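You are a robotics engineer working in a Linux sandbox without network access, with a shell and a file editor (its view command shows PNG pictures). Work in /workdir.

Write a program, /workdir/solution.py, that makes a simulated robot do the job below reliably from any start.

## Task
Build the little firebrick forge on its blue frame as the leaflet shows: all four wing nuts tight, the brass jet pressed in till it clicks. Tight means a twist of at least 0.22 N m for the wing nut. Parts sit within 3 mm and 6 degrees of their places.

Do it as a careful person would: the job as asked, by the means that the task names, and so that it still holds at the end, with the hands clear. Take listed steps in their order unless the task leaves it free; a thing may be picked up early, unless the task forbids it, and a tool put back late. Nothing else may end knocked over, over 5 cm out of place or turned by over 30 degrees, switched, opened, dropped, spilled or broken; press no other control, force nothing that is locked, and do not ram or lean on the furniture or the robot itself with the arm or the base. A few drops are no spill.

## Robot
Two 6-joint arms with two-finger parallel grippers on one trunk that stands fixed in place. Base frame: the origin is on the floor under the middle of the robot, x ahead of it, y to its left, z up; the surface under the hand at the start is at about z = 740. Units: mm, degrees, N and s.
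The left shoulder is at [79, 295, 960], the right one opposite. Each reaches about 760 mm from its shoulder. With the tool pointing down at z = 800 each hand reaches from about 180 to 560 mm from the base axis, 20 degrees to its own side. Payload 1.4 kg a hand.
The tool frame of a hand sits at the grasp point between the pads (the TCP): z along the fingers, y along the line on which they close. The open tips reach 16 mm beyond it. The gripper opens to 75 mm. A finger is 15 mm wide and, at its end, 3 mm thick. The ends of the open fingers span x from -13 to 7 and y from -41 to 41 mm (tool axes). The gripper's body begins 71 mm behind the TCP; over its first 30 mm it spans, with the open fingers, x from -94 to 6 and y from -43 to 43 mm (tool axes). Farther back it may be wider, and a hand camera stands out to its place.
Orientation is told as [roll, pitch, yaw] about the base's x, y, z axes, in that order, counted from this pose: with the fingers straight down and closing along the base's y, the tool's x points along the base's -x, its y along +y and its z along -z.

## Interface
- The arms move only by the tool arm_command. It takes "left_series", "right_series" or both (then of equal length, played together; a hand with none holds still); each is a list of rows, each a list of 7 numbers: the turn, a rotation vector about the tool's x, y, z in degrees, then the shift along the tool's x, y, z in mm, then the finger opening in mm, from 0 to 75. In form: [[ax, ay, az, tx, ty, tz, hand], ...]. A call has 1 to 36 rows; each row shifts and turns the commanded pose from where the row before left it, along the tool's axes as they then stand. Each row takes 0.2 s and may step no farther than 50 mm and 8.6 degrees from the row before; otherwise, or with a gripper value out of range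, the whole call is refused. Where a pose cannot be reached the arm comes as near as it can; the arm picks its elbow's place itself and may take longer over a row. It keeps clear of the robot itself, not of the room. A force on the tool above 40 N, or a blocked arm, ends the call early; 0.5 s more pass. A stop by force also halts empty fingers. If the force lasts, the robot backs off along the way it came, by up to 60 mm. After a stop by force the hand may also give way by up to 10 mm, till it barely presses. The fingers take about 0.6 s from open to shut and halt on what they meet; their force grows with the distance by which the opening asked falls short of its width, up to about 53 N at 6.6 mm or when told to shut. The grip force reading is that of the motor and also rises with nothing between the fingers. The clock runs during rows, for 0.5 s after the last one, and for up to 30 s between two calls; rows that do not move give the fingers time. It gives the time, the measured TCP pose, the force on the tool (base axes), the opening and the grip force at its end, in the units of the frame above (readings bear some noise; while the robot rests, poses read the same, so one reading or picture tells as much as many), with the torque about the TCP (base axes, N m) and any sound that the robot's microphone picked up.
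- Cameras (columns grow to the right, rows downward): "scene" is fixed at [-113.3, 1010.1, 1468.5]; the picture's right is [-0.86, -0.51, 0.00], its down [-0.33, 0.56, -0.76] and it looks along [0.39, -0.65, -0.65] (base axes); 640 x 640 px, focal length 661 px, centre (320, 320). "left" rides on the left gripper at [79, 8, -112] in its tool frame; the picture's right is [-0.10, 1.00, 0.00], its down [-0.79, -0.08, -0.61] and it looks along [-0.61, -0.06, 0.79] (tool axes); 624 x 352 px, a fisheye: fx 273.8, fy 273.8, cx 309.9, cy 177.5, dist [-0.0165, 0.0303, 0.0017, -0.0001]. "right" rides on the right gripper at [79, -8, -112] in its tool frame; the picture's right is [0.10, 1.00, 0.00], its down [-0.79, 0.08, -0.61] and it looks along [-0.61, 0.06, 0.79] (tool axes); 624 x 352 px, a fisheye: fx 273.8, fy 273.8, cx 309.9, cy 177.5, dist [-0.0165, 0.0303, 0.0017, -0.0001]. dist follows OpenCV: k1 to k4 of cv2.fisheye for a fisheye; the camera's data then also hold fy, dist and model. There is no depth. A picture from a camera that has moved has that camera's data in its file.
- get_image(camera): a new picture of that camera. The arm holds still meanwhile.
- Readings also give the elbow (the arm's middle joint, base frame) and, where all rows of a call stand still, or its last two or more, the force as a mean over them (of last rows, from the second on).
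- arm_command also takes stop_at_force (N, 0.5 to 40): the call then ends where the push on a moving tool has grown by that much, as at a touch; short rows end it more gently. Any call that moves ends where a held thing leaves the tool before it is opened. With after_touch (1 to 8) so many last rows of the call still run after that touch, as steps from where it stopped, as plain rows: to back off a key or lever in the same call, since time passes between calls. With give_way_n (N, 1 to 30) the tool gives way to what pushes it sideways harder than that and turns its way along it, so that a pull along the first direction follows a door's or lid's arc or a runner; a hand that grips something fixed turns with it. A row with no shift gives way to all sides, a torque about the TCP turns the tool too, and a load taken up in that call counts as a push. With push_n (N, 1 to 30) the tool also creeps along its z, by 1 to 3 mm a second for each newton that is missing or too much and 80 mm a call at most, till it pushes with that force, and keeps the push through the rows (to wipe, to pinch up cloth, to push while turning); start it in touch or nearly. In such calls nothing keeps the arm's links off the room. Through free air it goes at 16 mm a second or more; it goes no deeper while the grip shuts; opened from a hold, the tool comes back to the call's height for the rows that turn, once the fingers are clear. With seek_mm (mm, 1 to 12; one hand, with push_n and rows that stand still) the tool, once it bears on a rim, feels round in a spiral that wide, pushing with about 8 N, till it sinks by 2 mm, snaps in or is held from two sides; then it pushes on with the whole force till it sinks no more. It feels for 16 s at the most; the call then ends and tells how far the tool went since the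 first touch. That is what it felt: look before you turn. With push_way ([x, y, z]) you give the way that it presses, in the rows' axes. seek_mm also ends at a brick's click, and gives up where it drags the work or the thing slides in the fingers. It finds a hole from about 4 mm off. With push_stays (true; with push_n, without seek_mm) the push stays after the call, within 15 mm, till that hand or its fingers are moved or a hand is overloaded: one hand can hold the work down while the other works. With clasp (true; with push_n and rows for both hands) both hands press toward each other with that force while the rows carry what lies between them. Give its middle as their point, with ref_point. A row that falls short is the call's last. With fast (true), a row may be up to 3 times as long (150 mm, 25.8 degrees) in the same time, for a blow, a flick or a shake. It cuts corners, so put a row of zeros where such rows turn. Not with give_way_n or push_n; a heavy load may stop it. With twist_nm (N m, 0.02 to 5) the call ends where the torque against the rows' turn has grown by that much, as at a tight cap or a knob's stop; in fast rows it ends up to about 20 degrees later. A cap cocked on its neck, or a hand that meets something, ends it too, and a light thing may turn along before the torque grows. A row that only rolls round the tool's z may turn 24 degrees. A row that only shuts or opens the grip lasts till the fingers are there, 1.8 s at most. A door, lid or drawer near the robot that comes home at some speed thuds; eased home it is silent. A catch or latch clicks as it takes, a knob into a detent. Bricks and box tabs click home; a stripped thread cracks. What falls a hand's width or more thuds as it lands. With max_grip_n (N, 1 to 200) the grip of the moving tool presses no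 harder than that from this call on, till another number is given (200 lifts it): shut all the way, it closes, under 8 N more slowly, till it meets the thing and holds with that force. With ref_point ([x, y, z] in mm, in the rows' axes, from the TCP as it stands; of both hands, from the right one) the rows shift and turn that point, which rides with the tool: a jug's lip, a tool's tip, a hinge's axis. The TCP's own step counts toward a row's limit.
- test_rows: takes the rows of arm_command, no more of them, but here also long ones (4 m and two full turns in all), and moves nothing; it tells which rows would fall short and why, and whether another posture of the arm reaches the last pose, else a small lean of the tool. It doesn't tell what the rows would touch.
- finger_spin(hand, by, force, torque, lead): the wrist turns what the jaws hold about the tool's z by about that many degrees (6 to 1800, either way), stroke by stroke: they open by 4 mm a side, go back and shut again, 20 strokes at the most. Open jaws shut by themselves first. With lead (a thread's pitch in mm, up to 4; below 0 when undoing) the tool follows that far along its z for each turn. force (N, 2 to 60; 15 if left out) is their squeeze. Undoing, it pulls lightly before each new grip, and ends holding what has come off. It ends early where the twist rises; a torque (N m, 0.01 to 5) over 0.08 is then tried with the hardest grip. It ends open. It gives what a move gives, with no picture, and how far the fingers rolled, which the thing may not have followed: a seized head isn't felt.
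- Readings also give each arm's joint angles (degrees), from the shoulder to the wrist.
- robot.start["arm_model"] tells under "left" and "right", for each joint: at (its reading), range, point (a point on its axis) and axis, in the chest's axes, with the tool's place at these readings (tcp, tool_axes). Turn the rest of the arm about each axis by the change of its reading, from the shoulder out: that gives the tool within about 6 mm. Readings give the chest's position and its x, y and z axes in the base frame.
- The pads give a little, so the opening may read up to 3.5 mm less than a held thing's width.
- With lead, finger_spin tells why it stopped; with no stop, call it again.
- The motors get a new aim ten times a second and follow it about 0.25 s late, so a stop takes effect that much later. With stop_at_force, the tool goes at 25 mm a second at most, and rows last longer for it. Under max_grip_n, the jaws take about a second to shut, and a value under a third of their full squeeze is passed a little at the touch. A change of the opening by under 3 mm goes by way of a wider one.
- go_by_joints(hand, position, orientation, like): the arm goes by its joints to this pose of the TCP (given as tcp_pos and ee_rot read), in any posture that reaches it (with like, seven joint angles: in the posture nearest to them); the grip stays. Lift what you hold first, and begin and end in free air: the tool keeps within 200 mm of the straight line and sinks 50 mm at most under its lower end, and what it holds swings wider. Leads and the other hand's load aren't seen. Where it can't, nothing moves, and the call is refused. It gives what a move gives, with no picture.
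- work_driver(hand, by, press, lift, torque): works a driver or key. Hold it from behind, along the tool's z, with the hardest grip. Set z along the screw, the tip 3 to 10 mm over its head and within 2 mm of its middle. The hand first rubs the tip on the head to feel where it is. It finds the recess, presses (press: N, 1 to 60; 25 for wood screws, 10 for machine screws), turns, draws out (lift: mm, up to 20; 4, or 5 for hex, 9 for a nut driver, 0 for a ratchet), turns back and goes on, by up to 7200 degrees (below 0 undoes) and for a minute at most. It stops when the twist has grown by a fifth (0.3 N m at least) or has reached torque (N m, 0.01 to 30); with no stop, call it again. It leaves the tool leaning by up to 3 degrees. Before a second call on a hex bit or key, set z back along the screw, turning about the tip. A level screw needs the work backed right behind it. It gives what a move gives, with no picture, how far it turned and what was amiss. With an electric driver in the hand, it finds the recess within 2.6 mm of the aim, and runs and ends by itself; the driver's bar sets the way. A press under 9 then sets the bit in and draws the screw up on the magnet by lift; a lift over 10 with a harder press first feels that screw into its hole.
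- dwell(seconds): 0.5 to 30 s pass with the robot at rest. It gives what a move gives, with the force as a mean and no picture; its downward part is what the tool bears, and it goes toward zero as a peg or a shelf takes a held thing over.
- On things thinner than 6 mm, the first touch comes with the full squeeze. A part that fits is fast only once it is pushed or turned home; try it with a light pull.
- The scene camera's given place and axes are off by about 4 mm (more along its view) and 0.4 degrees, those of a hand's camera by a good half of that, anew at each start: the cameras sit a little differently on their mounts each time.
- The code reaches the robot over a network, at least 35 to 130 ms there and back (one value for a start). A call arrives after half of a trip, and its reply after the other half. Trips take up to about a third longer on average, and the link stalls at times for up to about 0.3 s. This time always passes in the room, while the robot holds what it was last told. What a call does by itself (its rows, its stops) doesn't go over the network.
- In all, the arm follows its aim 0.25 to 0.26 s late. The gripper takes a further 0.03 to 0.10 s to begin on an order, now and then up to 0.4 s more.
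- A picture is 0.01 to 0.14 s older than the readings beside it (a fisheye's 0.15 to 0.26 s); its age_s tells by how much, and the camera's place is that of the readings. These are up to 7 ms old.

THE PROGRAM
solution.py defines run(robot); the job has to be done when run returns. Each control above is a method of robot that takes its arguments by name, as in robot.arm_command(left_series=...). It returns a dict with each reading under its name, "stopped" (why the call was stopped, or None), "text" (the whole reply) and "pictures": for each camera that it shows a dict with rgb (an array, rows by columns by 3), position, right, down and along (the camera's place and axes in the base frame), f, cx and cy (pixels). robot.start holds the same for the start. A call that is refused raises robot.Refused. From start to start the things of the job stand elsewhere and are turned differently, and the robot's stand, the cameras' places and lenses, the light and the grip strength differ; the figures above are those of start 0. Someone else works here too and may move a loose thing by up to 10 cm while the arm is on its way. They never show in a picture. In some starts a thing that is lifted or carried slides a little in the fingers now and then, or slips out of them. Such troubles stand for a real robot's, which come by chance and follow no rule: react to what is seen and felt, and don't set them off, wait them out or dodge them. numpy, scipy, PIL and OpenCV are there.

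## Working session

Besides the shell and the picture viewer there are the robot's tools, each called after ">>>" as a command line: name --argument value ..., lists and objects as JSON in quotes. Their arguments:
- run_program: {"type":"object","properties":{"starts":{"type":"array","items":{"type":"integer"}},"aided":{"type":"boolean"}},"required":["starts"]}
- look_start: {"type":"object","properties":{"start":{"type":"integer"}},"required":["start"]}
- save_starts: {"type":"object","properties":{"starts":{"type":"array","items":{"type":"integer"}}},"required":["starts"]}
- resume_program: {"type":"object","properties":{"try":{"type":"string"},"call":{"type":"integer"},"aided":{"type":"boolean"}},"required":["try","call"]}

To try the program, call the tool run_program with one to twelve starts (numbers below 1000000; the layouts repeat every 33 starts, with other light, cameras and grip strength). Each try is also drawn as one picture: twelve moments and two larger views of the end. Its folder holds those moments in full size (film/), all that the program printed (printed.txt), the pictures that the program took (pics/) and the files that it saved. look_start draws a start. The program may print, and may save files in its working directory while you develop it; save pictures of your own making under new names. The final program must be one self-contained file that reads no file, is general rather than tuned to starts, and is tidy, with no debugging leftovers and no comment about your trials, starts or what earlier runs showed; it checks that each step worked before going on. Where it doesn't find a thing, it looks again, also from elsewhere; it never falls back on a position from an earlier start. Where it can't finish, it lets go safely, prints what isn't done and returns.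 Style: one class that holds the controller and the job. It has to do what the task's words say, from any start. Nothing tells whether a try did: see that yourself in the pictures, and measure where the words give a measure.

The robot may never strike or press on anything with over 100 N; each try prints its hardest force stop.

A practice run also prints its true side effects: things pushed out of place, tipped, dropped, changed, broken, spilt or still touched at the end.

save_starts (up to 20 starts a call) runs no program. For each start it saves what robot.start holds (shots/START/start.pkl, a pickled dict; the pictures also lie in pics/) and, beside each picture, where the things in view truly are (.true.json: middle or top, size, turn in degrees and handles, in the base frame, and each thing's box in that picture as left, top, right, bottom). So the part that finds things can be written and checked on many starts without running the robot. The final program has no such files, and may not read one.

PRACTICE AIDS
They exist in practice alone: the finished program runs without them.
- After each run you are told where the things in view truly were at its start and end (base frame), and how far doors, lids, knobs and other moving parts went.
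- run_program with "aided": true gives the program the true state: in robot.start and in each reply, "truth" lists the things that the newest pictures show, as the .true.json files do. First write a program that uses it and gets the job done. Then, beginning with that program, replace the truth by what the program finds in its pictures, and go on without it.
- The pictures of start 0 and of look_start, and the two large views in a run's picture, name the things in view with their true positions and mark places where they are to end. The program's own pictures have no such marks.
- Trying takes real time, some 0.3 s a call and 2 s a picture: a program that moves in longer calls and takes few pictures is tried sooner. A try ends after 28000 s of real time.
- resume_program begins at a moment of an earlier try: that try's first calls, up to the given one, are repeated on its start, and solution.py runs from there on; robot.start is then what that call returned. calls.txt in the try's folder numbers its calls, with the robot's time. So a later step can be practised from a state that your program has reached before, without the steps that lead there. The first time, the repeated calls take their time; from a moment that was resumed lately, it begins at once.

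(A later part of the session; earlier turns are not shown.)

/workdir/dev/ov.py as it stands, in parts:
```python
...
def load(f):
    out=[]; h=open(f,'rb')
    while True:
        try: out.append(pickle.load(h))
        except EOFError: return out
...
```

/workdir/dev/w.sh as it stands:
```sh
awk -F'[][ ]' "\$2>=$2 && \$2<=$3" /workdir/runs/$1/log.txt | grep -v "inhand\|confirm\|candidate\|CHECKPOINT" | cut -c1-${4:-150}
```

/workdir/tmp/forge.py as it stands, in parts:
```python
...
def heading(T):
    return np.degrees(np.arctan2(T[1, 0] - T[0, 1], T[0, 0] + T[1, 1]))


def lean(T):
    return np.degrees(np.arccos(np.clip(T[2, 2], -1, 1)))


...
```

```bash
cd /workdir && ls runs/051_start186 | grep -v -E "^ck_|^ff_"; cat dev/end.py; python dev/end.py 050; for r in runs/051_*; do echo == $r; grep " END " $r/log.txt | awk '{$1="";$2="";$3=""; print}' | sed -E 's/\[ */[/; s/ +/ /g' | awk '{printf "%s %s %s | ", $1,$2,$3} END{print ""}'; done
```

```text
calls.txt
film
film.png
log.txt
moves.pkl
pics
printed.txt
seen.pkl
solution.py
# end.py RUN : final true offsets from places (aided runs), last sighting of each
import sys; sys.path.insert(0,'/workdir/dev')
from ov import *
for f in sorted(glob.glob(f'/workdir/runs/{sys.argv[1]}_*/truth.pkl')):
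    last={}; F=None
    for n,t,tr in load(f):
        tr=tr if isinstance(tr,list) else [x for v in tr.values() for x in (v if isinstance(v,list) else v['things'])]
        for x in tr:
            if x['name']=='forge frame': F=truepose(x)
        for x in tr:
            k=KIND.get(x['name'])
            if k and F is not None:
                P=inverse(F)@truepose(x)
                for i,p in enumerate(places(1)):
                    if p.kind==k and norm((P-p.pose)[:2,3])<22 and abs(P[2,3]-p.pose[2,3])<9: last[i]=(k,(P-p.pose)[:3,3],n)
    print(f.split('/')[3],' '.join('%s%.1f'%(k[:2],norm(d[:2]))+('(z%.0f)'%(d[2]+6.5) if k=='nut' else '')+('!' if norm(d[:2])>2.4 else '') for i,(k,d,n) in sorted(last.items())))
050_start191 fl0.0 fl1.4 fl0.5 lo1.9 lo1.1 sh2.2 fl1.1 bo1.0 fl2.0 ba1.0 ba1.4 nu1.1(z0) nu1.0(z0)
050_start195 fl1.0 fl1.4 fl0.5 lo2.0 lo0.6 sh1.3 fl2.0 bo0.0 fl0.5 ba1.0 ba1.1 nu0.8(z0) nu1.2(z0) nu1.2(z0) nu0.8(z0) no2.2 pi2.2 be2.0
050_start196 fl1.0 fl1.0 fl1.1 lo1.2 lo2.1 sh0.9 fl0.5 bo1.0 fl0.5 ba1.1 ba1.4 nu0.9(z0) nu0.8(z0) no1.0 pi1.0 be2.0
050_start198 fl1.1 fl0.0 fl1.2 lo0.4 lo0.4 sh1.5 fl1.5 bo1.0 fl1.5 ba1.5 ba1.0 nu1.6(z0) nu0.9(z-1) no1.4 pi1.4 be1.4
050_start203 fl1.9 fl2.2 fl1.8 lo1.7 lo1.7 sh0.9 fl1.5 bo1.0 fl0.5 ba0.1 ba1.1 nu0.2(z0) no1.0 pi1.0 be1.0
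050_start205 fl1.4 fl1.4 fl0.5 lo1.2 lo1.2 sh1.0 fl2.1 bo2.0 fl0.5 ba1.4 ba1.4 nu13.4(z10)!
== runs/051_start173
flat [-0.5 1.2 | flat [0.5 -1.5 | flat [0.2 -0.4 | long [1.1 0.9 | long [-0.7 -1.4 | short [-0.5 0.6 | flat [0.6 0.1 | bored [0.8 -0.5 | flat [0.7 -0.2 | bar [-0.7 -0.5 | bar [-0.5 -0.1 | nut [-0.1 -0.2 | nut [-0. 0.4 | nut [-0.7 -0.3 | nut [-0.1 -0.3 | nozzle [1.1 -0.8 | pipe [-0.3 -1.4 | bell [-0.1 -0.8 | jet [0.3 -0.5 | 
== runs/051_start177
flat [-0.8 0.9 | flat [9.4 -2.4 | flat [-0. -0.3 | long [-0.4 -0.9 | long [-0.9 -0.1 | short [-1.2 0.5 | flat [-0.9 0.4 | bored [-0.2 0.7 | flat [-0.4 -0.3 | bar [-0.2 -0. | bar [-0.1 -0.7 | nut [-0.1 -0.3 | nut [-0.1 0. | nut [-0.3 -0.5 | nut [0. -0.2 | nozzle [0.5 0.2 | pipe [-0.3 0.6 | bell [-4.3 1.6 | jet [-3.7 1.5 | 
== runs/051_start178
flat [0.3 1. | flat [-1.1 -1.4 | flat [0.5 -0.4 | long [-0.4 1.3 | long [0.4 -0. | short [-0.8 -1.1 | flat [-0. 1.2 | bored [0.1 -0.3 | flat [-0.7 -0.4 | bar [0.1 3. | bar [1.7 -0.2 | nut [0.2 -0.6 | nut [0.3 -0.5 | nut [-0.4 -0.7 | nut [0.4 -0.5 | nozzle [0.2 0.4 | pipe [-0.9 1.3 | bell [-0.7 3.9 | jet [-1.3 5.8 | 
== runs/051_start180
flat [0.3 1.1 | flat [-0.1 -2. | flat [0.8 -1.1 | long [0.6 -0.5 | long [-0.2 -1.2 | short [-1.2 1.3 | flat [0.3 0.8 | bored [0.4 -0.8 | flat [-1.3 0.4 | bar [-1. 0.8 | bar [-0.8 0.1 | nut [0.5 -0.7 | nut [0.4 -0.2 | nut [0.1 -0.5 | nut [-0. -0.1 | nozzle [0.2 -0.2 | pipe [1.5 1.3 | bell [-0.5 -0.2 | jet [-1.3 -0.3 | 
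== runs/051_start182
flat [-0.3 -1.5 | flat [1.3 -1.7 | flat [-0.5 -0.4 | long [0.7 0.1 | long [0.6 -0.4 | short [1.9 -0.6 | flat [0.5 -0.2 | bored [0.9 0.1 | flat [-0.6 -0.6 | bar [-0.9 0.1 | bar [-0. 0.4 | nut [-0.1 0.2 | nut [0.5 0.7 | nut [-0.3 0. | nut [0.6 0.3 | nozzle [0.8 0.2 | pipe [-0.3 0.4 | bell [-1.2 -0.2 | jet [-0.8 -0.7 | 
== runs/051_start183
flat [-0.3 -0.3 | flat [-1. -0.1 | flat [0.3 -0.1 | long [-1. -0.3 | long [-0.7 0.2 | short [0.9 -1.1 | flat [-0.3 0.2 | bored [0.9 0.2 | flat [-0. 0.3 | bar [-0.3 0.3 | bar [-0.1 0.2 | nut [0.2 0.4 | nut [0.1 0.6 | nut [0.2 -0.2 | nut [0.2 0. | nozzle [2.1 -1.3 | pipe [-0.8 3.3 | bell [1.1 -0.5 | jet [1.2 -2.4 | 
== runs/051_start186
flat [-0.1 0.2 | flat [0.3 0. | flat [0.7 -0.1 | long [0.6 0.9 | long [0.6 0.1 | short [-0.6 0.4 | flat [-0.8 1.3 | bored [1.2 -0.3 | flat [-0.3 0.2 | bar [-0. 0.6 | bar [-0.4 -0.4 | nut [0.1 -0.7 | nut [0.7 -0.5 | nut [0.1 -0.8 | nut [0.5 -0.5 | nozzle [1.2 -0.1 | pipe [2.4 1.3 | bell [0.5 0.3 | jet [1.3 -0.2 | 
== runs/051_start187
flat [-0.8 1. | flat [-0.1 -1.3 | flat [1.7 -0.7 | long [-1.7 0.6 | long [-0.7 -0.1 | short [-1.9 -0.1 | flat [0.4 -0.8 | bored [-1.2 0.1 | flat [0.9 1.6 | bar [-0.4 -0.4 | bar [0.4 0.2 | nut [-0.2 -0.2 | nut [-0.3 0.1 | nut [-0.6 -0.4 | nut [-0.2 -0.6 | nozzle [-0.4 -1. | pipe [-0.2 -0.7 | bell [0.8 -0. | jet [1.5 1.3 | 
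== runs/051_start188
flat [0.9 1.2 | flat [-0.1 -1.4 | flat [-0.7 -0.4 | long [-0.7 -0.4 | long [0.7 0. | short [0.5 0.6 | flat [-1.6 1.3 | bored [-0.7 1.5 | flat [0. -0.1 | bar [-2.8 1.3 | bar [-1.1 0.4 | nut [-0.2 0.2 | nut [0.4 0.4 | nut [-0.5 -0.1 | nut [-1.7 3.6 | nozzle [4.7 3.2 | pipe [8.7 0.4 | bell [7.9 2.3 | 
== runs/051_start189
flat [-1.5 0.4 | flat [0.1 -0.1 | flat [0.4 -0.5 | long [0.4 0.7 | long [0.2 -1.2 | short [-1.8 0.3 | flat [0.3 1.4 | bored [-0.1 -0.9 | flat [-0.2 -0.5 | bar [-0.8 -0.3 | bar [0.5 -0.1 | nut [0. -0.3 | nut [0.2 -0.2 | nut [-0.2 -0.9 | nut [0.1 -0.7 | nozzle [1.7 -2.6 | pipe [0.3 -1.1 | bell [0.4 -1.6 | jet [0.3 -2.5 | 
== runs/051_start200
flat [0.1 0.4 | flat [-0.3 0.3 | flat [-0.1 0.2 | long [-0.4 -0.4 | long [-0.2 -0.6 | short [-1.5 -0.2 | flat [-0.2 -0.4 | bored [-0.8 0.1 | flat [0.3 0.6 | bar [-0.6 0.7 | bar [-0.5 0.5 | nut [0. -0.3 | nut [0.1 0. | nut [-0.1 -0.7 | nut [0.2 -0.8 | nozzle [-0. -0.8 | pipe [0.9 0.9 | bell [-1.5 -1.7 | jet [-1.4 -1.9 | 
== runs/051_start202
flat [-0.6 1.7 | flat [-0.8 -1. | flat [0.9 -0.4 | long [0.7 -0.6 | long [-1.2 -1.8 | short [0.3 0.7 | flat [0.9 0.6 | bored [0.1 -0.3 | flat [0.3 -1.6 | bar [-1.1 0.8 | bar [-0. -1. | nut [-0.1 0.3 | nut [-0.2 0. | nut [-0.3 -0.5 | nut [-0.4 -0.1 | nozzle [0.9 1. | pipe [3.8 7.2 | bell [0.1 1.9 | jet [-0.5 1.2 | 
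```

```bash
cd /workdir && cat src/f_find.py; python dev/nuts.py 051 | cut -c1-200
```

```text
    # ------------------------------------------------------------ finding

    def of_kind(self, *kinds):
        return [thing for thing in self.things if thing.kind in kinds]

    def missing(self, *kinds):
        return sum(COUNTS[kind] for kind in kinds) - len(self.of_kind(*kinds))

    def remember(self):
        return (self.covariance.copy(), [arm.errors.copy() for arm in self.arms],
                {thing: thing.pose for thing in self.things})

    def recall(self, memory):
        covariance, errors, poses = memory
        self.covariance, self.things = covariance.copy(), list(poses)
        for thing in poses:
            thing.pose = poses[thing]
        for arm, kept in zip(self.arms, errors):
            arm.errors = kept.copy()
            self.refresh(arm)

    def revisit(self, views):
        """Goes through earlier views, with the arms in the filter as they stood for each."""
        now = Record(reply=self.reply, aims=[arm.aim for arm in self.arms])
        for view in [*views, now]:
            for arm, aim in zip(self.arms, view.aims):
                arm.aim = aim
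            self.take_readings(view.reply)
            if view is not now:
                yield view
                self.place_view(view)

    def sight_all(self, view):
        """Fits everything in the view: the largest first, and last what may have moved."""
        def rank(thing):
            away = norm(self.where(thing)[:3, 3] - view.camera[:3, 3])
            return thing.doubt.any(), away / SHAPES[thing.kind].radius

        log = []  # dev
        for thing in sorted(self.things, key=rank):
            held = thing.parent in self.arms
            if held and thing.parent is not view.arm:
                continue
            before = self.remember() if thing.doubt.any() else None
            fit = self.sight(view, thing, thing.doubt + held * SLIP / 50)
            if fit and not fit.good and fit.count > 40:
                fit = self.sight(view, thing, SLIP if held else SHOVE + thing.doubt,
                                 .7 if thing in self.built and not before else .6)
                log.append('~')  # dev
            swung = thing.doubt[0, 0] >= SLIP[0, 0] / 4 if held else before and thing.kind == 'nut'
            if swung and fit and fit.met < .66 and fit.count > 40:
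                fit = self.second_guess(view, thing, before, max(fit.met + .08, .64)) or fit
                log.append('?')  # dev
            thing.fit = fit
            if fit and (fit.good or fit.count > 25):
                thing.misses = 0 if fit.good else thing.misses + (fit.filled < .6)
                if before or held or not fit.good or thing.kind == 'frame':  # dev
                    log.append('%s%s %d %.2f %.2f' % (thing.kind, '' if fit.good else '!', fit.count, fit.met, fit.filled))  # dev
            thing.doubt *= not (held or fit and fit.good)
        self.trace('  see', *log)

    def second_guess(self, view, thing, before, enough):
        """Tries a poorly fitting thing as if it had swung in the fingers or turned on the spot."""
        pose, pad = before[2][thing], shift(z=10)
        if thing.parent in self.arms:
            poses = pad @ turn('y', [-42, -28, -14, 0, 14, 28, 42]) @ inverse(pad) @ pose
            return self.best_fit(view, thing, poses, SLIP / 2, enough, before)
        poses = pose @ turn('z', np.arange(0, 180, 22.5))
        return self.best_fit(view, thing, poses, thing.doubt + spread(0, 0, 0, 10), enough, before)

    def best_fit(self, view, thing, poses, doubt, enough, before):
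        """Fits a thing from each of the poses and learns from the best fit, if that is enough."""
        best, kept = None, self.remember()
        for pose in poses:
            self.recall(before)
            thing.pose = pose
            fit = self.sight(view, thing, doubt, enough)
            if fit and fit.good:
                best, kept, enough = fit, self.remember(), fit.met
        self.recall(kept)
        return best

    def put_as_seen(self, view, thing, pose):
        """Takes a thing to be about where it shows in the view, wherever that truly is."""
        size, tipped_over = SHAPES[thing.kind].radius, lean(pose) > .01
        self.put(thing, pose, spread(60, .05 + tipped_over * size / 20, .03 + 4 * tipped_over,
                                     250 / size + 2))
        camera, G = self.camera(view.arm)
        M = inverse(camera) @ pose
        ray = unit(inverse(M)[:3, 3])
        self.learn(self.gain(thing) - adjoint(inverse(M)) @ G,
                   np.pad(np.eye(3) - np.outer(ray, ray), (0, 3)) / (2 + size / 40) ** 2, np.zeros(6))

    def confirm(self, thing, poses, views, belief=0.):
        """Tries the thing at each of the poses and keeps the one that the views bear out best."""
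        before, best, enough = self.remember(), None, .5
        for pose in poses:
            middle, fits = apply(pose, SHAPES[thing.kind].centre), []
            showing = [view for view in views if in_picture(
                view.lens, project(view.lens, apply(inverse(view.camera), middle)))]
            showing.sort(key=lambda view: norm(view.camera[:3, 3] - middle))
            for view in self.revisit(showing[:7]):
                if not fits:
                    self.put_as_seen(view, thing, pose)
                fits.append(self.sight(view, thing))
            met = ((sum(fit.met * fit.count for fit in fits if fit and fit.good) + 30 * belief)
                   / (sum(fit.count for fit in fits if fit) + 30))
            self.trace('confirm', thing.kind, pose[:2, 3], '%.2f' % met)
            if met > enough:
                best, enough = self.remember(), met
            self.recall(before)
        self.recall(best or before)
        return enough if best else 0

    def mask(self, views, *but):
        for view in views:
            view.free = uncovered(view, [(form, T, grow + 3)
                                         for form, T, grow in self.blockers(view, *but)])

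    def top(self, thing):
        """The height of the face of a thing on which another can come to lie."""
        form = SHAPES[thing.kind]
        if thing.kind in ('frame', 'rest'):
            return self.where(thing)[2, 3] + form.solids[0, 2]
        return apply(self.where(thing), form.hull)[:, 2].max()

    def candidates(self, kind, views, points, stance):
        """Poses at which a thing of this kind seems to be, the likeliest first."""
        form = SHAPES[kind]
        score, yaws = match(views, form, stance, points)
        borne = (self.table_margin(points) >= 8) & (points[..., 2] < TABLE_Z + 5)

        def covered(form, pose, margin):
            level = points * (1, 1, 0) + apply(pose, form.middles[0]) * EZ
            return distance(form.solids[:1], apply(inverse(pose), level)) < margin

        for thing in self.things:
            rise = self.top(thing) - points[0, 0, 2]
            if rise > -5:
                area = covered(SHAPES[thing.kind], self.where(thing), 5)
                score[area] *= rise < 5
                borne |= area
        score *= borne
        while score.max() > .22:
            k = np.unravel_index(score.argmax(), score.shape)
            pose = shift(*points[k]) @ turn('z', yaws[k]) @ stance
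            self.trace('candidate', kind, pose[:2, 3], yaws[k], '%.2f' % score.max())
            yield pose, score.max()
            score[covered(form, pose, 18)] = score[k] = 0

    def whole_table(self):
        return grid((self.table.front - 30, self.table.back),
                    (self.table.right, self.table.left + 30))

    def find_frame(self):
        """Finds the frame with each arm in turn, which takes the worst errors out of both."""
        frame = self.frame = self.add_thing('frame', np.eye(4), 0 * PICTURE_NOISE)
        points, blue = grid((150, 850), (-400, 500)), list(COLOURS).index('blue')
        for arm in self.arms:
            views = sorted((view for view in self.views if view.arm is arm),
                           key=lambda view: -(CHANCES[blue, view.tones] > .97).sum())
            self.mask(views, frame)
            before, tries = self.remember(), []
            for count, wrist in itertools.product((1, 3), (0, 1.2, -1.2, 2.2, -2.2)):
                self.recall(before)
                arm.errors += wrist * ERROR_CAUSES[:, 3]
                placed = list(self.revisit(views[:5]))
                score, yaws = match(placed[:count], SHAPES['frame'], np.eye(4), points)
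                k = np.unravel_index(score.argmax(), score.shape)
                poses = shift(*points[k]) @ turn('z', yaws[k] + np.arange(0, 360, 90))
                tries.append((self.confirm(frame, poses, placed), self.remember()))
                if tries[-1][0] > .74:
                    break
            met, best = max(tries, key=lambda found: found[0])
            if not met:
                self.things.remove(frame)
                return False
            self.recall(best)
        for view in self.revisit(self.views):
            self.sight(view, frame)
        return True

    def find_table(self):
        """Finds the table's front edge, and its right end, where a wall stands."""
        points = grid((100, 650), (-850, 400))[::-1, ::-1]
        self.mask(self.views)
        wood = chart(self.views, 0, points)
        xs, ys = points[:, 0, 0], points[0, :, 1]
        front = end_of_wood(xs[xs < 450], np.percentile(wood[xs < 450][:, ys > -450], 75, 1))
        right = end_of_wood(ys[ys < -300], np.percentile(wood[xs > front][:, ys < -300], 75, 0))
        self.table = Record(front=front, back=front + TABLE_DEPTH,
                            right=right, left=right + TABLE_LENGTH)

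    def find_leaflet(self):
        """Finds the sloping board by its rim, which is pale on its inner side only."""
        form, pale = SHAPES['leaflet'], list(COLOURS).index('pale')
        rim = form.edges[::16, :3]
        inward = 12 * unit(np.cross(form.edges[::16, 3:6], 1.7 * EX - EZ))
        x, y, yaw = np.mgrid[480:self.table.back - 150:12, -100:650:12, -10:11:5].reshape(3, -1)
        poses = shift(x, y, TABLE_Z) @ turn('z', yaw)
        score = (chart(self.views, pale, apply(poses, rim + inward))
                 - .7 * chart(self.views, pale, apply(poses, rim - inward))).mean(1)
        leaflet = self.add_thing('leaflet', poses[score.argmax()], spread(15, .05, .03, 4))
        self.confirm(leaflet, poses[np.argsort(-score)[:3]], self.views)

    def is_bored(self, pose, views):
        spots = apply(pose, grid((-9, 10), (-9, 10)) * (1, 1, 0) + 32 * EZ)
        shades = []
        for view in views:
            local = apply(inverse(view.camera), np.vstack(
                [spots + along * pose[:3, 0] for along in (0, -35, 35)]))
            pixels = project(view.lens, local)
            hole, *beside = sample(view.rgb, pixels).reshape(3, -1).mean(1)
            if sample(view.free, pixels / 4).min() > .5:
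                shades.append(hole / np.mean(beside))
        return bool(shades and np.median(shades) < .85)

    def find(self, kind, views, points):
        """Looks in the views for the things of a kind whose places are not known."""
        kinds = ('flat', 'bored') if kind in ('flat', 'bored') else (kind,)
        if not self.missing(*kinds):
            return
        self.mask(views)
        stance = shift(*-SHAPES[kind].centre[:2], 14 * (kind == 'pipe'))
        for pose, score in itertools.islice(self.candidates(kind, views, points, stance),
                                            self.missing(*kinds) + 4):
            name = kinds[len(kinds) > 1 and self.is_bored(pose, views)]
            if self.missing(name):
                thing = self.add_thing(name, pose, 0 * PICTURE_NOISE)
                if self.confirm(thing, [pose], views, 1.25 * score) < (.68 if kind == 'jet' else .5):
                    self.lose(thing)
            if not self.missing(*kinds):
                break

    def tumble(self, kind, views, pose):
        """The pose near this one, at any height and slant, that a part's colour bears out best."""
        form, count = SHAPES[kind], 600
        inner, poses = .9 * (form.hull - form.centre), pose[None] @ shift(*form.centre)
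        near = [t for t in self.things
                if norm((self.where(t) - pose)[:3, 3]) < SHAPES[t.kind].radius + 160]
        for size in np.geomspace(30, 2, 12):
            x, y, z, *spin = self.dice.normal(0, size, (6, count))
            poses = shift(x, y, z) @ poses[np.arange(count) % len(poses)]
            for axis, angle in zip('xyz', spin):
                poses = poses @ turn(axis, .7 * angle)
            points = apply(poses, inner)
            room = np.min([points[..., 2] - TABLE_Z, *(distance(
                SHAPES[t.kind].solids, apply(inverse(self.where(t)), points)) for t in near)], (0, 2))
            score = chart(views, form.colours[0], points).mean(1) - np.abs(room - 2) / 60
            poses = poses[np.argsort(-score)[:30]]
        same = np.vstack([poses[0] @ turn('x', flip) @ turn('z', np.arange(0, 360, form.period or 2))
                          for flip in (0, 180 * (kind not in ('nozzle', 'bell', 'jet')))])
        likeness = np.max([same[:, 2, :3] @ hold.stance[2, :3] for hold in all_holds(kind)], 0)
        return same[likeness.argmax()] @ shift(*-form.centre)

    def guesses(self, kind, views, points, count, leaning):
        """Poses in which a part may stand, lie or also lean at the likeliest of these points."""
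        form, tumbled = SHAPES[kind], [np.zeros(3)]
        for hold in all_holds(kind):
            for pose, _ in itertools.islice(self.candidates(kind, views, points, hold.stance), count):
                if kind == 'flat' and self.missing('bored') and self.is_bored(pose, views):
                    continue
                middle = apply(pose, form.centre)
                yaws = np.arange(0, 360 if lean(pose) else form.period or 1,
                                 45 if form.radius < 45 else 90 if kind == 'frame' else 360)
                yield from shift(*middle) @ turn('z', yaws) @ shift(*-middle) @ pose
                if leaning and kind != 'nut' and (form.period or norm(tumbled - middle).min() > 20):
                    tumbled.append(middle)
                    yield self.tumble(kind, views, pose)

    def odd_guesses(self, kind, views, spot):
        """Poses in which a part may lean on, or lie on top of, the things around a spot."""
        bearers = [thing for thing in self.of_kind('frame', 'rest', 'bar', *BRICKS)
                   if norm(self.where(thing)[:2, 3] - spot[:2]) < 260]
        self.mask(views, *(thing for thing in bearers
                           if SHAPES[thing.kind].colours[0] != SHAPES[kind].colours[0]))
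        yield from self.guesses(kind, views, grid(*spot[:2, None] + (-220, 220)), 1, True)
        while bearers:
            top = self.top(bearers[0])
            level = [thing for thing in bearers if abs(self.top(thing) - top) < 5]
            corners = np.vstack([apply(self.where(t), SHAPES[t.kind].hull) for t in level])[:, :2]
            points = grid(*zip(corners.min(0) - 30, corners.max(0) + 30)) + (top - TABLE_Z) * EZ
            yield from self.guesses(kind, views, points, 1, True)
            bearers = [thing for thing in bearers if thing not in level]

    def find_fallen(self, kind, views, spot, enough):
        """Looks in the views for a thing around a spot: on the bare table first."""
        self.mask(views)
        poses = list(self.guesses(kind, views, grid(*spot[:2, None] + (-220, 220)), 2, False))
        if kind not in HOLDS:
            return self.adopt(kind, poses, views, enough)
        return (self.adopt(kind, poses, views, max(enough, .66 if kind in ('nut', 'nozzle') else .72))
                or self.adopt(kind, [*poses, *self.odd_guesses(kind, views, spot)], views, enough))

    def adopt(self, kind, poses, views, enough):
        """Takes a missing thing to be at the best of these poses, if enough of its edges are met."""
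        before = self.remember()
        thing = self.add_thing(kind, np.eye(4), 0 * PICTURE_NOISE)
        met = self.confirm(thing, poses, views, .5)
        self.trace('FOUND' if met >= enough else 'best', kind, self.where(thing)[:3, 3], lean(self.where(thing)), met, len(poses))
        if met < enough:
            self.recall(before)
            return None
        self.level(thing, TABLE_Z)
        return thing

    def trace(self, *words):
        pass

    def checkpoint(self, name):
        pass
start173 566 r21/22: s11-16 .13 s17-20. blind... s0-12 
start173 633 l25/14: s5-24........... s0-11(!7.20) s11-11 .38 s16-24 s0-10
start173 717 r21/22: s11-20...... s0-14 .42 .54/.48
start173 761 l25/14: s16-24. .57/.46 
start173 805 r25/14: s14-18 .09 s19-23 .11.... 
start173 864 l25/14: s21-24............ s0-5 .55/.45.
start173 940 r25/14:........ .60/.50
start173 984 l25/14: s10-24 s0-13 .43 .48 .50 
start177 552 r23/22: s13-22..... s0-6 
start177 615 l21/22: s1-20........... s0-11 .44 s14-20 s0-12
start177 691 r23/22: s4-22...... .40 .45 s20-21 .50 s20-20 .49 .44 s0-0 .72/.53
start177 757 l21/22: s13-20 s0-13 .37 .34 .40 .44 .52/.48 
start177 800 r25/14: s14-24.. s0-24=0.28. .19 s18-24 
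start177 866 l25/14: s9-24............ s22-22 .30 .36 s3-21
start177 947 r25/14:. .21 s18-24...... .39 .44 .43 s22-22 .41 .50
start177 1005 l25/14: s5-6 .21 s7-12 .41 .36 .41 .41 .45 .49 .48 .49 .57/.55 
start178 455 r21/22: s12-19 .13..... s0-12 
start178 526 l25/14: s13-24........... s0-21(!7.20) s20-22 .23 s0-1 .38 s2-20
start178 612 r21/22: s10-20..... s0-20=0.26 s17-18 .37 .30 s0-0 .47 .51
start178 671 l25/14: s7-22 .27 .26 s0-0 .26 .31 .20 s3-6 .25 .60/.50 
start178 728 r25/14: s14-23 .17.... 
start178 777 l25/14: s21-24............ s0-13 .46 s15-24 s0-9=-0.31
start178 861 r25/14:....... s0-12 .48 .62/.53
start178 905 l25/14: s22-22 .43 .52/.46 
start180 585 r21/22: s12-20.. s0-5 .19 s4-20... s0-12 
start180 663 l25/14: s5-24........... s0-15 .50 s14-24 s0-8
start180 741 r21/22: s11-20..... .37 s18-20=0.36 s18-20=0.42 s0-4 .19/.05
start180 797 l25/14: s18-24 s0-8 .23 s7-10 .33 .36 .42 .41 .45 .52/.38 
start180 853 r25/14: s14-21 .18 s22-24.... 
start180 930 l25/14: s22-24............. .42 s11-24 s0-5
start180 1011 r25/14:. .12 s19-24...... .39 .46 s22-22 .44 .49 s0-0 .34 .47 .48 .57/.47
start180 1080 l25/14: s22-24=0.31 s0-0 .30 .33 .35 .40 .40 .40 .47 .41 .45 .53/.38 
start182 536 r25/14: s12-24..... 
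start182 593 r21/30: s10-20........... s0-20(!7.20) s13-17 .56/.41 s7-20 s0-5
start182 676 r25/14: s1-24..... s0-14 .37 .47 .64/.47
start182 716 r21/30:. .29 .25 s0-0(!21.20) .32(!20.40) .32(!20.40) .42(!20.40) .45(!20.40) .51(!20.40) 
start182 759 l25/14: s1-24.. blind. s0-24=0.26. 
start182 823 l25/14: s9-24 X4 s4-19 .13 s20-20 .17 s20-23 .13.......... s0-15 .45 s14-24 s0-8
start182 922 l25/14:...... s0-4 .51
start182 960 l25/14: s19-24. .38 s21-21 .41 .45 .44 s0-0 .48 .46 .51 
start183 471 r21/22: s12-20..... s0-12 
start183 539 l21/30: s5-20........... s0-10 .26 .30 .40 s12-20 s0-10
start183 621 r21/22: s10-20.. s0-0 .17.... .48 .66/.63
start183 670 l21/30: s15-20 s0-11 .57/.37 
start183 712 r25/14: s14-24..... 
start183 768 l25/14: s22-24............ s0-6 .41.
start183 845 r25/14:....... .50
start183 885 l25/14: s10-24 s0-5 .34 .36 .49 .53/.47 
start186 547 r17/30: s10-16 s0-2(!25.50) .15 s1-16 s0-0 .12...... s0-8 
start186 631 l25/14: s12-24........... s0-24=0.29 s21-22 .31 .37 s3-21
start186 712 r17/22: s6-16 s0-6 .17 s5-16... s0-7(!36.00) .17(!35.30).... s0-11(!20.60) .15(!2.40) s13-16 s0-4(!34.60) .26(!33.90) .32(!33.90) .47(!33.90) .87/.70(!33.90)
start186 798 l25/14: s6-21 .31 .35 .44 s0-0 .49 .55/.51 
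start186 844 r25/14: s2-24... 
start186 946 l25/14: s20-24............ .40 s7-24 s0-1
start186 1026 r25/14: s1-24...... s0-24=0.26 s22-22 .41 .50 s0-0 .44 .46 .60/.47
start186 1088 l25/14: s2-18 .36 .36 .45 .43 .56/.41 
start187 684 l25/14: s3-24....... 
start187 755 l25/14: s2-24............ .45 s12-24 s0-6
start187 834 l25/14: s1-24... s0-14 .46 .52/.34
start187 865 l25/14: s21-24 s0-24=0.62 
start187 905 r19/22: s4-18. s0-3 .07 s2-18... s0-3 .13(!2.30) s5-18. s0-5(!34.70) 
start187 1025 r25/14: s13-24............ .73/.61 s10-24 s0-4
start187 1101 r19/22:. s0-7 .17 s7-18... s0-4 .70/.50
start187 1143 r25/14: s22-24. .36 .41 .40 .42 .44 .46 .48 s21-21 .51 
start188 618 l25/14: s1-24..... 
start188 687 r25/14: s17-24............ s0-8 .51 s20-24 s0-14
start188 769 l25/14: s0-1 .10 s2-24..... s0-12 .35 .38 .75/.67
start188 818 r25/14: s15-24=0.33 s0-0 .30 .32 .36 .42 .46 .51 
start188 866 l25/14:...... 
start188 922 r25/14: s2-24........... s0-4 .39.
start188 993 l25/14: s1-2 .10 s3-24..... .45 s22-22 .51
start188 1045 r25/14: s9-24=0.30 s0-2 .43 .53/.41 
start189 581 r21/22: s11-20..... s0-12 
start189 640 l21/22: s4-20............ .34 s6-20 s0-4
start189 720 r21/22: s10-20..... s0-20=0.32 X8 X7 s18-20=0.34 s0-2 .69/.58
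start189 783 l21/22: s0-20=0.30 s18-19 .39 s0-3 .15/.07 
start189 838 r25/14: s16-22 .13..... 
start189 901 l25/14: s1-24........... s0-4 .49.
start189 976 r25/14:. .20 s18-24..... s0-15 .48 .58/.54
start189 1024 l25/14: s9-24 s0-10 .60/.42 
start200 468 r21/30:. .04 s0-3 .12 s2-20.... s0-12 
start200 546 l23/22: s14-22............ s0-6 .52/.39.
start200 627 r21/30: s10-20... s0-3(!25.20) .61/.56(!25.50)
start200 659 l23/22: s9-22 s0-9 .93/.72 
start200 698 r25/14: s3-24... 
start200 760 l25/14: s20-24............ .44 s6-24
start200 832 r25/14: s1-24........ .86/.77
start200 879 l25/14: s3-3 .24 s4-10 .30 .34 .31 .27 .35 .41 .40 .49 .45 .56/.59 
start202 678 l19/30: s1-18...... .14 
start202 740 l25/14: s1-24........... s0-8 .43 s20-24 s0-14
start202 815 l17/22: s0-0 .07......... s0-4 .48 .63/.50
start202 876 l25/14: s13-24 s0-11 .39 .43 .43 .45 .51 
start202 927 r19/22: s11-17 .14. s0-5 .16(!2.40) s7-18.. s0-4 .14 s3-18 s0-5 
start202 1010 r25/14: s12-19 .09 s20-24............ s0-3 .26 .31 .34.
start202 1096 r19/22: s3-18.. s0-2 .14 s6-18.. s0-1 .09 s7-18.. s0-1 .09 s7-12 .41 .30 .37 .36 .56/.40
start202 1176 r25/14: s10-19 .26 .33 .35 .37 .39 s0-0 .40 .44 .47 .48 .53/.51 
```

```bash
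cd /workdir && sh dev/w.sh 051_start180 765 797 200 | grep -v "see " ; echo; sh dev/w.sh 051_start189 783 815 200 | grep -v "see "; cat dev/nuts.py
```

```text
[766 1173]   stroke 0 20 15.00 [ 0.2  0.2 -0.1  0.4  0.2 -0.4] 0.08 [-1.3  0.2  3.8]
[770 1188] stop stopped in row 21 (right hand): the torque grew by the amount asked; the commanded pose is now the measured one
[771 1188]   stroke 0 19 14.60 [ 0.   0.2 -0.5  0.4 -0.  -0.1] 0.02 [0.  0.3 2.9]
[772 1190]   tighten 20 14.30 [-0.   0.2 -0.1  0.5  0.3 -1.9] 0.37 0.28
[775 1192]   nut [ 81.9  54.9 150.7] 0.80
[778 1198]   stroke 18 20 13.60 [ 0.2  0.4 -0.3  0.4 -0.4 -1.9] 0.36 [ 0.6 -0.7  1.9]
[781 1200]   nut [ 82.   54.6 150.8] 0.80
[784 1207]   stroke 18 20 13.30 [ 0.1  0.2  0.3 -0.1 -0.4 -2.2] 0.42 [ 1.5 -0.6  0.7]
[787 1209]   nut [ 82.   55.1 150.3] 0.75
[790 1217] stop stopped in row 7 (right hand): the torque grew by the amount asked; the commanded pose is now the measured one
[791 1218]   stroke 0 4 13.60 [-0.  0.  0.  0.  0. -0.] 0.00 [-0.5  0.2  1.3]
[792 1219]   tighten 5 13.60 [-0.1 -0.7  0.3 -0.9 -0.3 -6.3] 1.19 1.05
[795 1221]   nut [ 82.   54.7 151. ] 0.70
[797 1226] TURN left 33.23 25 tilt 14 [-25.9  38.7  68.1  71.7  14.7  76. ] [ -25.6   40.8   64.7   78.7  -12.7 -104.4]

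[783 1252] TURN left 28.28 21 tilt 22 [-29.7  45.2  57.2  75.   21.4  74.1] [-23.6  47.6  53.   79.7 -21.4 -80.3]
[788 1260]   nut [-81.7  54.5 151.8] 0.79
[791 1274]   stroke 0 20 14.10 [ 0.3 -0.2  0.7 -0.1 -0.8 -1.6] 0.30 [1.  0.  2.9]
[794 1276]   nut [-82.3  55.2 151.5] 0.79
[795 1278]   excess [-0.1 -1.4  1.3 -0.3  0.5  0.5]
[796 1278]   then [-0.1 -1.2  0.9 -0.3  0.3  0.1]
[798 1283] stop stopped in row 4 (left hand): the torque grew by the amount asked; the commanded pose is now the measured one
[799 1284]   stroke 18 19 13.30 [ 0.  -0.   0.1 -0.  -0.   0.1] -0.01 [0.8 0.  0.9]
[800 1285]   tighten 20 13.30 [-0.   0.4 -0.   0.3 -0.1 -2.1] 0.39 0.39
[803 1287]   nut [-82.   55.1 150.8] 0.76
[806 1295] stop stopped in row 7 (left hand): the torque grew by the amount asked; the commanded pose is now the measured one
[807 1296]   stroke 0 3 13.30 [-0.   0.1 -0.1  0.  -0.  -0.2] 0.04 [-0.7  0.4  0.4]
[808 1297]   tighten 4 13.30 [-0.3 -0.6  0.2 -0.9 -0.1 -6.1] 1.15 1.07
[811 1300]   nut [-81.9  54.6 151.2] 0.77
[813 1304] DONE nut [ 0.1 -0.4 -6.3]
[813 1304] FETCH nut 14.67 [7, 9]
[813 1304] PICK nut right [ 373.3 -183.4  760.2] tilt 14 [-0.1  0.   4.2] [ 20.8  33.8 115.   29.3  12.9  71.8]
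# nuts.py RUN... : one line per screw_down
import sys,re,pickle,glob
for run in sys.argv[1:]:
  for d in sorted(glob.glob(f'/workdir/runs/{run}*')):
    op={}
    with open(d+'/moves.pkl','rb') as h:
        while True:
            try: m=pickle.load(h); op[m[0]]=m[7]
            except EOFError: break
    out=None; last=''
    for l in open(d+'/log.txt'):
        m=re.match(r'\[(\d+) (\d+)\] +(\S+) ?(.*)',l)
        if not m: continue
        n,w,r=int(m[1]),m[3],re.sub(r'\[[^\]]*\]','V',m[4]).split()
        if w=='TURN': out=[f'{d[-8:]} {n} {r[0][0]}{r[2]}/{r[4]}:']; last=w
        elif out is None: continue
        elif w=='stroke': out.append('.' if r[0]=='0' and int(r[1])>15 and abs(float(r[4]))<.26 and float(r[2])>11 else f' s{r[0]}-{r[1]}'+('' if 11<float(r[2])<17 else f'(!{r[2]})')+(f'={r[4]}' if abs(float(r[4]))>=.26 else '')); last=w
        elif w=='tighten': out.append(f' {r[3][1:]}'+(f'/{r[4][1:]}' if float(r[3])>=.52 else '')+('' if 11<float(r[1])<17 else f'(!{r[1]})')); last=w
        elif w=='nut':
            if last=='nut': out.append(f' X{op.get(n-3,0):.0f}')
            last=w; z=m[4].replace(']',' ').replace('[',' ').split()
            if z[-1]=='None': out.append(' blind')
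        elif w in('DONE','SETBACK') or w=='dwell' or (w=='CHECKPOINT' and r[0]!='screw'):
            pass
        if out and (w in('DONE','SETBACK')): print(''.join(out),w=='SETBACK' and m[4] or ''); out=None
        if w=='TURN':
            if 'prev' in dir() and prev is not None and prev is not out: print(''.join(prev))
        prev=out
```

```bash
cd /workdir && grep -n -E "stop " runs/051_*/log.txt | grep -v -E "twist|torque" | cut -c1-260; grep -n SETBACK runs/051_start173/log.txt
```

```text
runs/051_start173/log.txt:102:[40 69] stop stopped in row 13 (right hand): the force on the tool passed its limit at 40 N (the readings are from after the stop); the commanded pose is now the measured one
runs/051_start173/log.txt:1182:[693 1078] stop stopped in row 13 (left hand): the held thing left the tool; the commanded pose is now the measured one
runs/051_start177/log.txt:673:[577 795] stop stopped in row 1 (right hand): the held thing left the tool; the commanded pose is now the measured one
runs/051_start178/log.txt:636:[584 958] stop stopped in row 23 (left hand): the held thing left the tool; the commanded pose is now the measured one
runs/051_start178/log.txt:662:[628 1038] stop stopped in row 1 (right hand): the held thing left the tool; the commanded pose is now the measured one
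runs/051_start178/log.txt:664:[633 1052] stop stopped in row 1 (right hand): the held thing left the tool; the commanded pose is now the measured one
runs/051_start178/log.txt:667:[642 1080] stop stopped in row 1 (right hand): the held thing left the tool; the commanded pose is now the measured one
runs/051_start183/log.txt:636:[641 1037] stop stopped in row 2 (right hand): the held thing left the tool; the commanded pose is now the measured one
runs/051_start183/log.txt:643:[656 1074] stop stopped in row 1 (right hand): the held thing left the tool; the commanded pose is now the measured one
runs/051_start183/log.txt:656:[677 1119] stop stopped in row 1 (left hand): the held thing left the tool; the commanded pose is now the measured one
runs/051_start186/log.txt:637:[572 800] stop stopped in row 2 (right hand): the held thing left the tool; the commanded pose is now the measured one
runs/051_start186/log.txt:743:[764 1259] stop stopped in row 1 (right hand): the held thing left the tool; the commanded pose is now the measured one
runs/051_start186/log.txt:750:[776 1290] stop stopped in row 14 (right hand): the held thing left the tool; the commanded pose is now the measured one
runs/051_start187/log.txt:936:[923 1486] stop stopped in row 6 (right hand): the held thing left the tool; the commanded pose is now the measured one
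runs/051_start187/log.txt:949:[949 1547] stop stopped in row 6 (right hand): the held thing left the tool; the commanded pose is now the measured one
runs/051_start187/log.txt:1055:[1112 1903] stop stopped in row 10 (right hand): the held thing left the tool; the commanded pose is now the measured one
runs/051_start188/log.txt:1139:[1075 1860] stop stopped in row 6 (right hand): the held thing left the tool; the commanded pose is now the measured one
runs/051_start189/log.txt:705:[697 1056] stop stopped in row 1 (left hand): the held thing left the tool; the commanded pose is now the measured one
runs/051_start189/log.txt:724:[732 1132] stop stopped in row 1 (right hand): the held thing left the tool; the commanded pose is now the measured one
runs/051_start202/log.txt:787:[714 941] stop stopped in row 20 (left hand): the held thing left the tool; the commanded pose is now the measured one
runs/051_start202/log.txt:939:[946 1455] stop stopped in row 8 (right hand): the held thing left the tool; the commanded pose is now the measured one
runs/051_start202/log.txt:947:[966 1500] stop stopped in row 6 (right hand): the held thing left the tool; the commanded pose is now the measured one
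runs/051_start202/log.txt:1031:[1116 1850] stop stopped in row 5 (right hand): the held thing left the tool; the commanded pose is now the measured one
runs/051_start202/log.txt:1039:[1136 1894] stop stopped in row 4 (right hand): the held thing left the tool; the commanded pose is now the measured one
runs/051_start202/log.txt:1045:[1147 1914] stop stopped in row 1 (right hand): the held thing left the tool; the commanded pose is now the measured one
runs/051_start202/log.txt:1048:[1157 1941] stop stopped in row 5 (right hand): the held thing left the tool; the commanded pose is now the measured one
74:[25 50] SETBACK setting the frame up the short is not where it was
104:[41 70] SETBACK setting the frame up None
647:[364 493] SETBACK part 6, short the short brick has to be set again
```

```bash
cd /workdir && sed -n 62,125p runs/051_start173/log.txt | cut -c1-200; sed -n 20,45p runs/051_start173/calls.txt | tr '\n' ';'
```

```text
[22 23] confirm nut [ 361. -394.] 0.85
[22 23] candidate nut [406. -58.] 20.00 0.72
[22 23] confirm nut [406. -58.] 0.88
[22 23] candidate nut [ 448. -343.] 60.00 0.69
[22 23] confirm nut [ 448. -343.] 0.87
[22 23] candidate nut [ 322. -271.] 160.00 0.67
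[22 23] confirm nut [ 322. -271.] 0.86
[22 23] CHECKPOINT setting the frame up 05:09:03 20
[22 23] SITE [398.  60.] -90.00 ['bar']
[22 23] PARK short [ 378. -170.] 18.09 0.02 -> 0.00
[22 23] PICK short right [647.5 -33.7 791.9] tilt 46 [-6.8  0.  40. ] [24.3 71.6 46.  19.5 -1.2 -1.8]
[25 50]   see frame 289 0.75 0.80 ~ short! 268 0.08 0.02
[25 50] SETBACK setting the frame up the short is not where it was
[28 52]   see frame 322 0.79 0.88 ~ short! 90 0.25 0.18
[31 54]   see frame 292 0.76 0.81 ~ short! 269 0.08 0.02
[31 54] CHECKPOINT setting the frame up 05:09:39 22
[31 54] LOST short 5 [664.8 -28.9 740. ]
[33 56]   see frame 311 0.80 0.84 ~ short! 259 0.04 0.00
[33 56] SEARCH short [664.8 -29.  740. ]
[35 58]   see frame 298 0.80 0.81
[35 58] SEARCH short [664.8 -29.  740. ]
[37 60]   see frame 303 0.82 0.80
[37 60] candidate short [ 675.8 -120. ] 176.47 0.67
[37 60] candidate short [ 621.8 -126. ] 17.65 0.32
[37 60] candidate short [ 701.4 -141.9] 183.33 0.65
[37 60] candidate short [ 647.4 -144.9] 183.33 0.40
[37 60] candidate short [ 718.8 -123. ] 180.00 0.61
[37 60] candidate short [ 670.8 -120. ] 180.00 0.54
[37 60] confirm short [ 675.8 -120. ] 0.82
[37 60] confirm short [ 621.8 -126. ] 0.53
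[37 60] confirm short [ 701.4 -141.9] 0.28
[37 60] confirm short [ 647.4 -144.9] 0.04
[37 60] confirm short [ 718.8 -123. ] 0.03
[37 60] confirm short [ 670.8 -120. ] 0.31
[37 60] FOUND short [ 672.2 -121.5  740. ] 0.01 0.82 6
[39 64]   see frame 282 0.74 0.78 short 191 0.87 0.82
[39 64] SITE [388.  60.] -90.00 ['bar']
[39 64] PARK nut [ 378. -145.] 11.65 0.00 -> 0.00
[39 64] PICK nut right [399.5 -60.8 759.6] tilt 38 [3.1 0.  6.2] [ 36.2  35.  124.  -13.4  -7.   -9.5]
[40 69] arm_command {'stops so far': '1, the hardest at 40 N'}
[40 69] stop stopped in row 13 (right hand): the force on the tool passed its limit at 40 N (the readings are from after the stop); the commanded pose is now the measured one
[41 70] go_by_joints {'stops so far': '1, the hardest at 40 N'}
[41 70] SETBACK setting the frame up None
[42 71] go_by_joints {'stops so far': '1, the hardest at 40 N'}
[43 72] arm_command {'stops so far': '1, the hardest at 40 N'}
[44 72]   see frame 320 0.79 0.85
[45 73] go_by_joints {'stops so far': '1, the hardest at 40 N'}
[46 74] arm_command {'stops so far': '1, the hardest at 40 N'}
[47 76] arm_command {'stops so far': '1, the hardest at 40 N'}
[48 76]   see frame 264 0.83 0.88
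[48 76] CHECKPOINT setting the frame up 05:10:17 27
[48 76] SITE [408.  30.] -90.00 ['bar', 'nut']
[48 76] PARK nut [ 378. -170.] 11.62 0.00 -> 0.00
[48 76] PICK nut right [399.1 -60.9 759.6] tilt 38 [ 3.1 -0.   6.2] [ 36.3  34.7 124.3 -13.3  -7.2  -9.9]
[49 79] arm_command {'stops so far': '1, the hardest at 40 N'}
[50 79]   see frame 201 0.86 0.93 nut 121 0.76 0.73
[51 80] arm_command {'stops so far': '1, the hardest at 40 N'}
[51 80]   settle 1 [ 0.6  1.2 -0.7] -0.19
[52 81] arm_command {'stops so far': '1, the hardest at 40 N'}
[53 81]   see frame 155 0.87 0.91
[54 82] arm_command {'stops so far': '1, the hardest at 40 N'}
[55 83] arm_command {'stops so far': '1, the hardest at 40 N'}
[56 84] arm_command {'stops so far': '1, the hardest at 40 N'}
[57 85] arm_command {'stops so far': '1, the hardest at 40 N'}
20 23.0 s arm_command;21 23.1 s get_image;22 23.2 s get_image;23 46.2 s arm_command;24 49.9 s arm_command;25 50.0 s get_image;26 51.0 s go_by_joints;27 51.9 s arm_command;28 52.0 s get_image;29 52.9 s go_by_joints;30 53.8 s arm_command;31 53.9 s get_image;32 56.1 s arm_command;33 56.3 s get_image;34 58.3 s arm_command;35 58.4 s get_image;36 60.5 s arm_command;37 60.6 s get_image;38 64.0 s arm_command;39 64.1 s get_image;40 69.2 s arm_command;41 70.1 s go_by_joints;42 70.9 s go_by_joints;43 71.8 s arm_command;44 72.0 s get_image;45 73.0 s go_by_joints;
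```

```bash
cd /workdir && python dev/ov.py 051_start173 1 3 39 44 48 50 53 && cat > tmp/q1.py <<'E'
import sys; sys.path.insert(0,'/workdir/dev')
from ov import *
for m in load('/workdir/runs/051_start173/moves.pkl'):
    if 36<=m[0]<=52: print(m[0],m[1],m[2].round(1),m[3].round(1),np.round(m[5]),m[7],m[10][:3,3].round(0),'tilt',round(180-lean(m[10])))
S=load('/workdir/runs/051_start173/seen.pkl')
for s in S:
    if s[0] in(39,44,48): print(s[0],[(k,T[:3,3].round(0).tolist(),round(heading(T))) for k,T in s[5] if k in('frame','bar','nut','rest','pipe','short')])
E
python tmp/q1.py
```

```text
36 right [14.  57.  36.4 53.2 -0.4 10.7] [-0.3  0.7  0.4 -0.1 -0.2  0.3] [4. 2. 2.] 75.0 [ 627. -165.  932.] tilt 36
38 right [ 16.2  61.   41.9  59.2   0.8 -40.1] [ 0.1  0.4  0.4 -0.2  0.4 -0.5] [4. 1. 2.] 75.0 [ 572. -118.  859.] tilt 20
41 right [ 36.1  26.3 121.8  -3.7  -6.8  -9.8] [ 0.1  0.  -0.  -0.  -0.   0. ] [-2. -1.  0.] 28.5 [403. -58. 809.] tilt 38
43 left [ 37.   -1.  104.7  74.7  -0.3   1.3] [-0.  0.  0. -0. -0.  0.] [ 0. -0. -0.] 75.0 [243. 434. 988.] tilt 0
46 right [ 36.1  26.3 121.8  -3.7  -6.8  -9.8] [-0.  0. -0. -0. -0.  0.] [-0.  0.  2.] 28.5 [403. -58. 809.] tilt 38
47 right [ 36.1  21.3 119.5   3.5  -6.8  -9.7] [-0.1 -1.  -0.5  0.7  0.  -0. ] [-0. -1. -2.] 28.5 [403. -57. 843.] tilt 39
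49 right [ 36.1  27.7 123.3  -6.8  -6.9  -9.7] [ 0.1  0.7  0.1 -0.1 -0.4 -0.2] [1. 1. 2.] 28.5 [402. -60. 797.] tilt 39
51 right [ 36.2  28.7 124.   -7.6  -7.   -9.2] [ 0.1  0.7  0.  -0.2 -0.4 -0.1] [ 0. -0.  2.] 28.5 [399. -62. 788.] tilt 38
52 right [ 36.2  34.  124.5 -13.   -7.   -9.7] [ 0.   0.7  0.4 -0.7  0.  -0.1] [-1. -1.  3.] 28.5 [397. -62. 759.] tilt 37
39 [('frame', [488.0, 69.0, 740.0], -91), ('bar', [264.0, 98.0, 740.0], 87), ('bar', [332.0, 76.0, 740.0], 79), ('pipe', [483.0, -268.0, 754.0], 0), ('rest', [454.0, -256.0, 740.0], 159), ('nut', [359.0, -392.0, 740.0], 1), ('nut', [405.0, -58.0, 740.0], 25), ('nut', [447.0, -341.0, 740.0], 53), ('nut', [322.0, -273.0, 740.0], 169), ('short', [673.0, -121.0, 740.0], 174)]
44 [('frame', [488.0, 69.0, 740.0], -91), ('bar', [264.0, 98.0, 740.0], 87), ('bar', [332.0, 76.0, 740.0], 79), ('pipe', [483.0, -268.0, 754.0], 0), ('rest', [454.0, -256.0, 740.0], 159), ('nut', [359.0, -392.0, 740.0], 1), ('nut', [405.0, -58.0, 740.0], 25), ('nut', [447.0, -341.0, 740.0], 53), ('nut', [322.0, -273.0, 740.0], 169), ('short', [673.0, -122.0, 740.0], 174)]
48 [('frame', [489.0, 69.0, 740.0], -91), ('bar', [264.0, 99.0, 740.0], 87), ('bar', [332.0, 76.0, 740.0], 79), ('pipe', [483.0, -267.0, 754.0], 0), ('rest', [454.0, -255.0, 740.0], 159), ('nut', [360.0, -391.0, 740.0], 1), ('nut', [405.0, -58.0, 740.0], 25), ('nut', [448.0, -341.0, 740.0], 53), ('nut', [322.0, -272.0, 740.0], 169), ('short', [673.0, -121.0, 740.0], 174)]
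```

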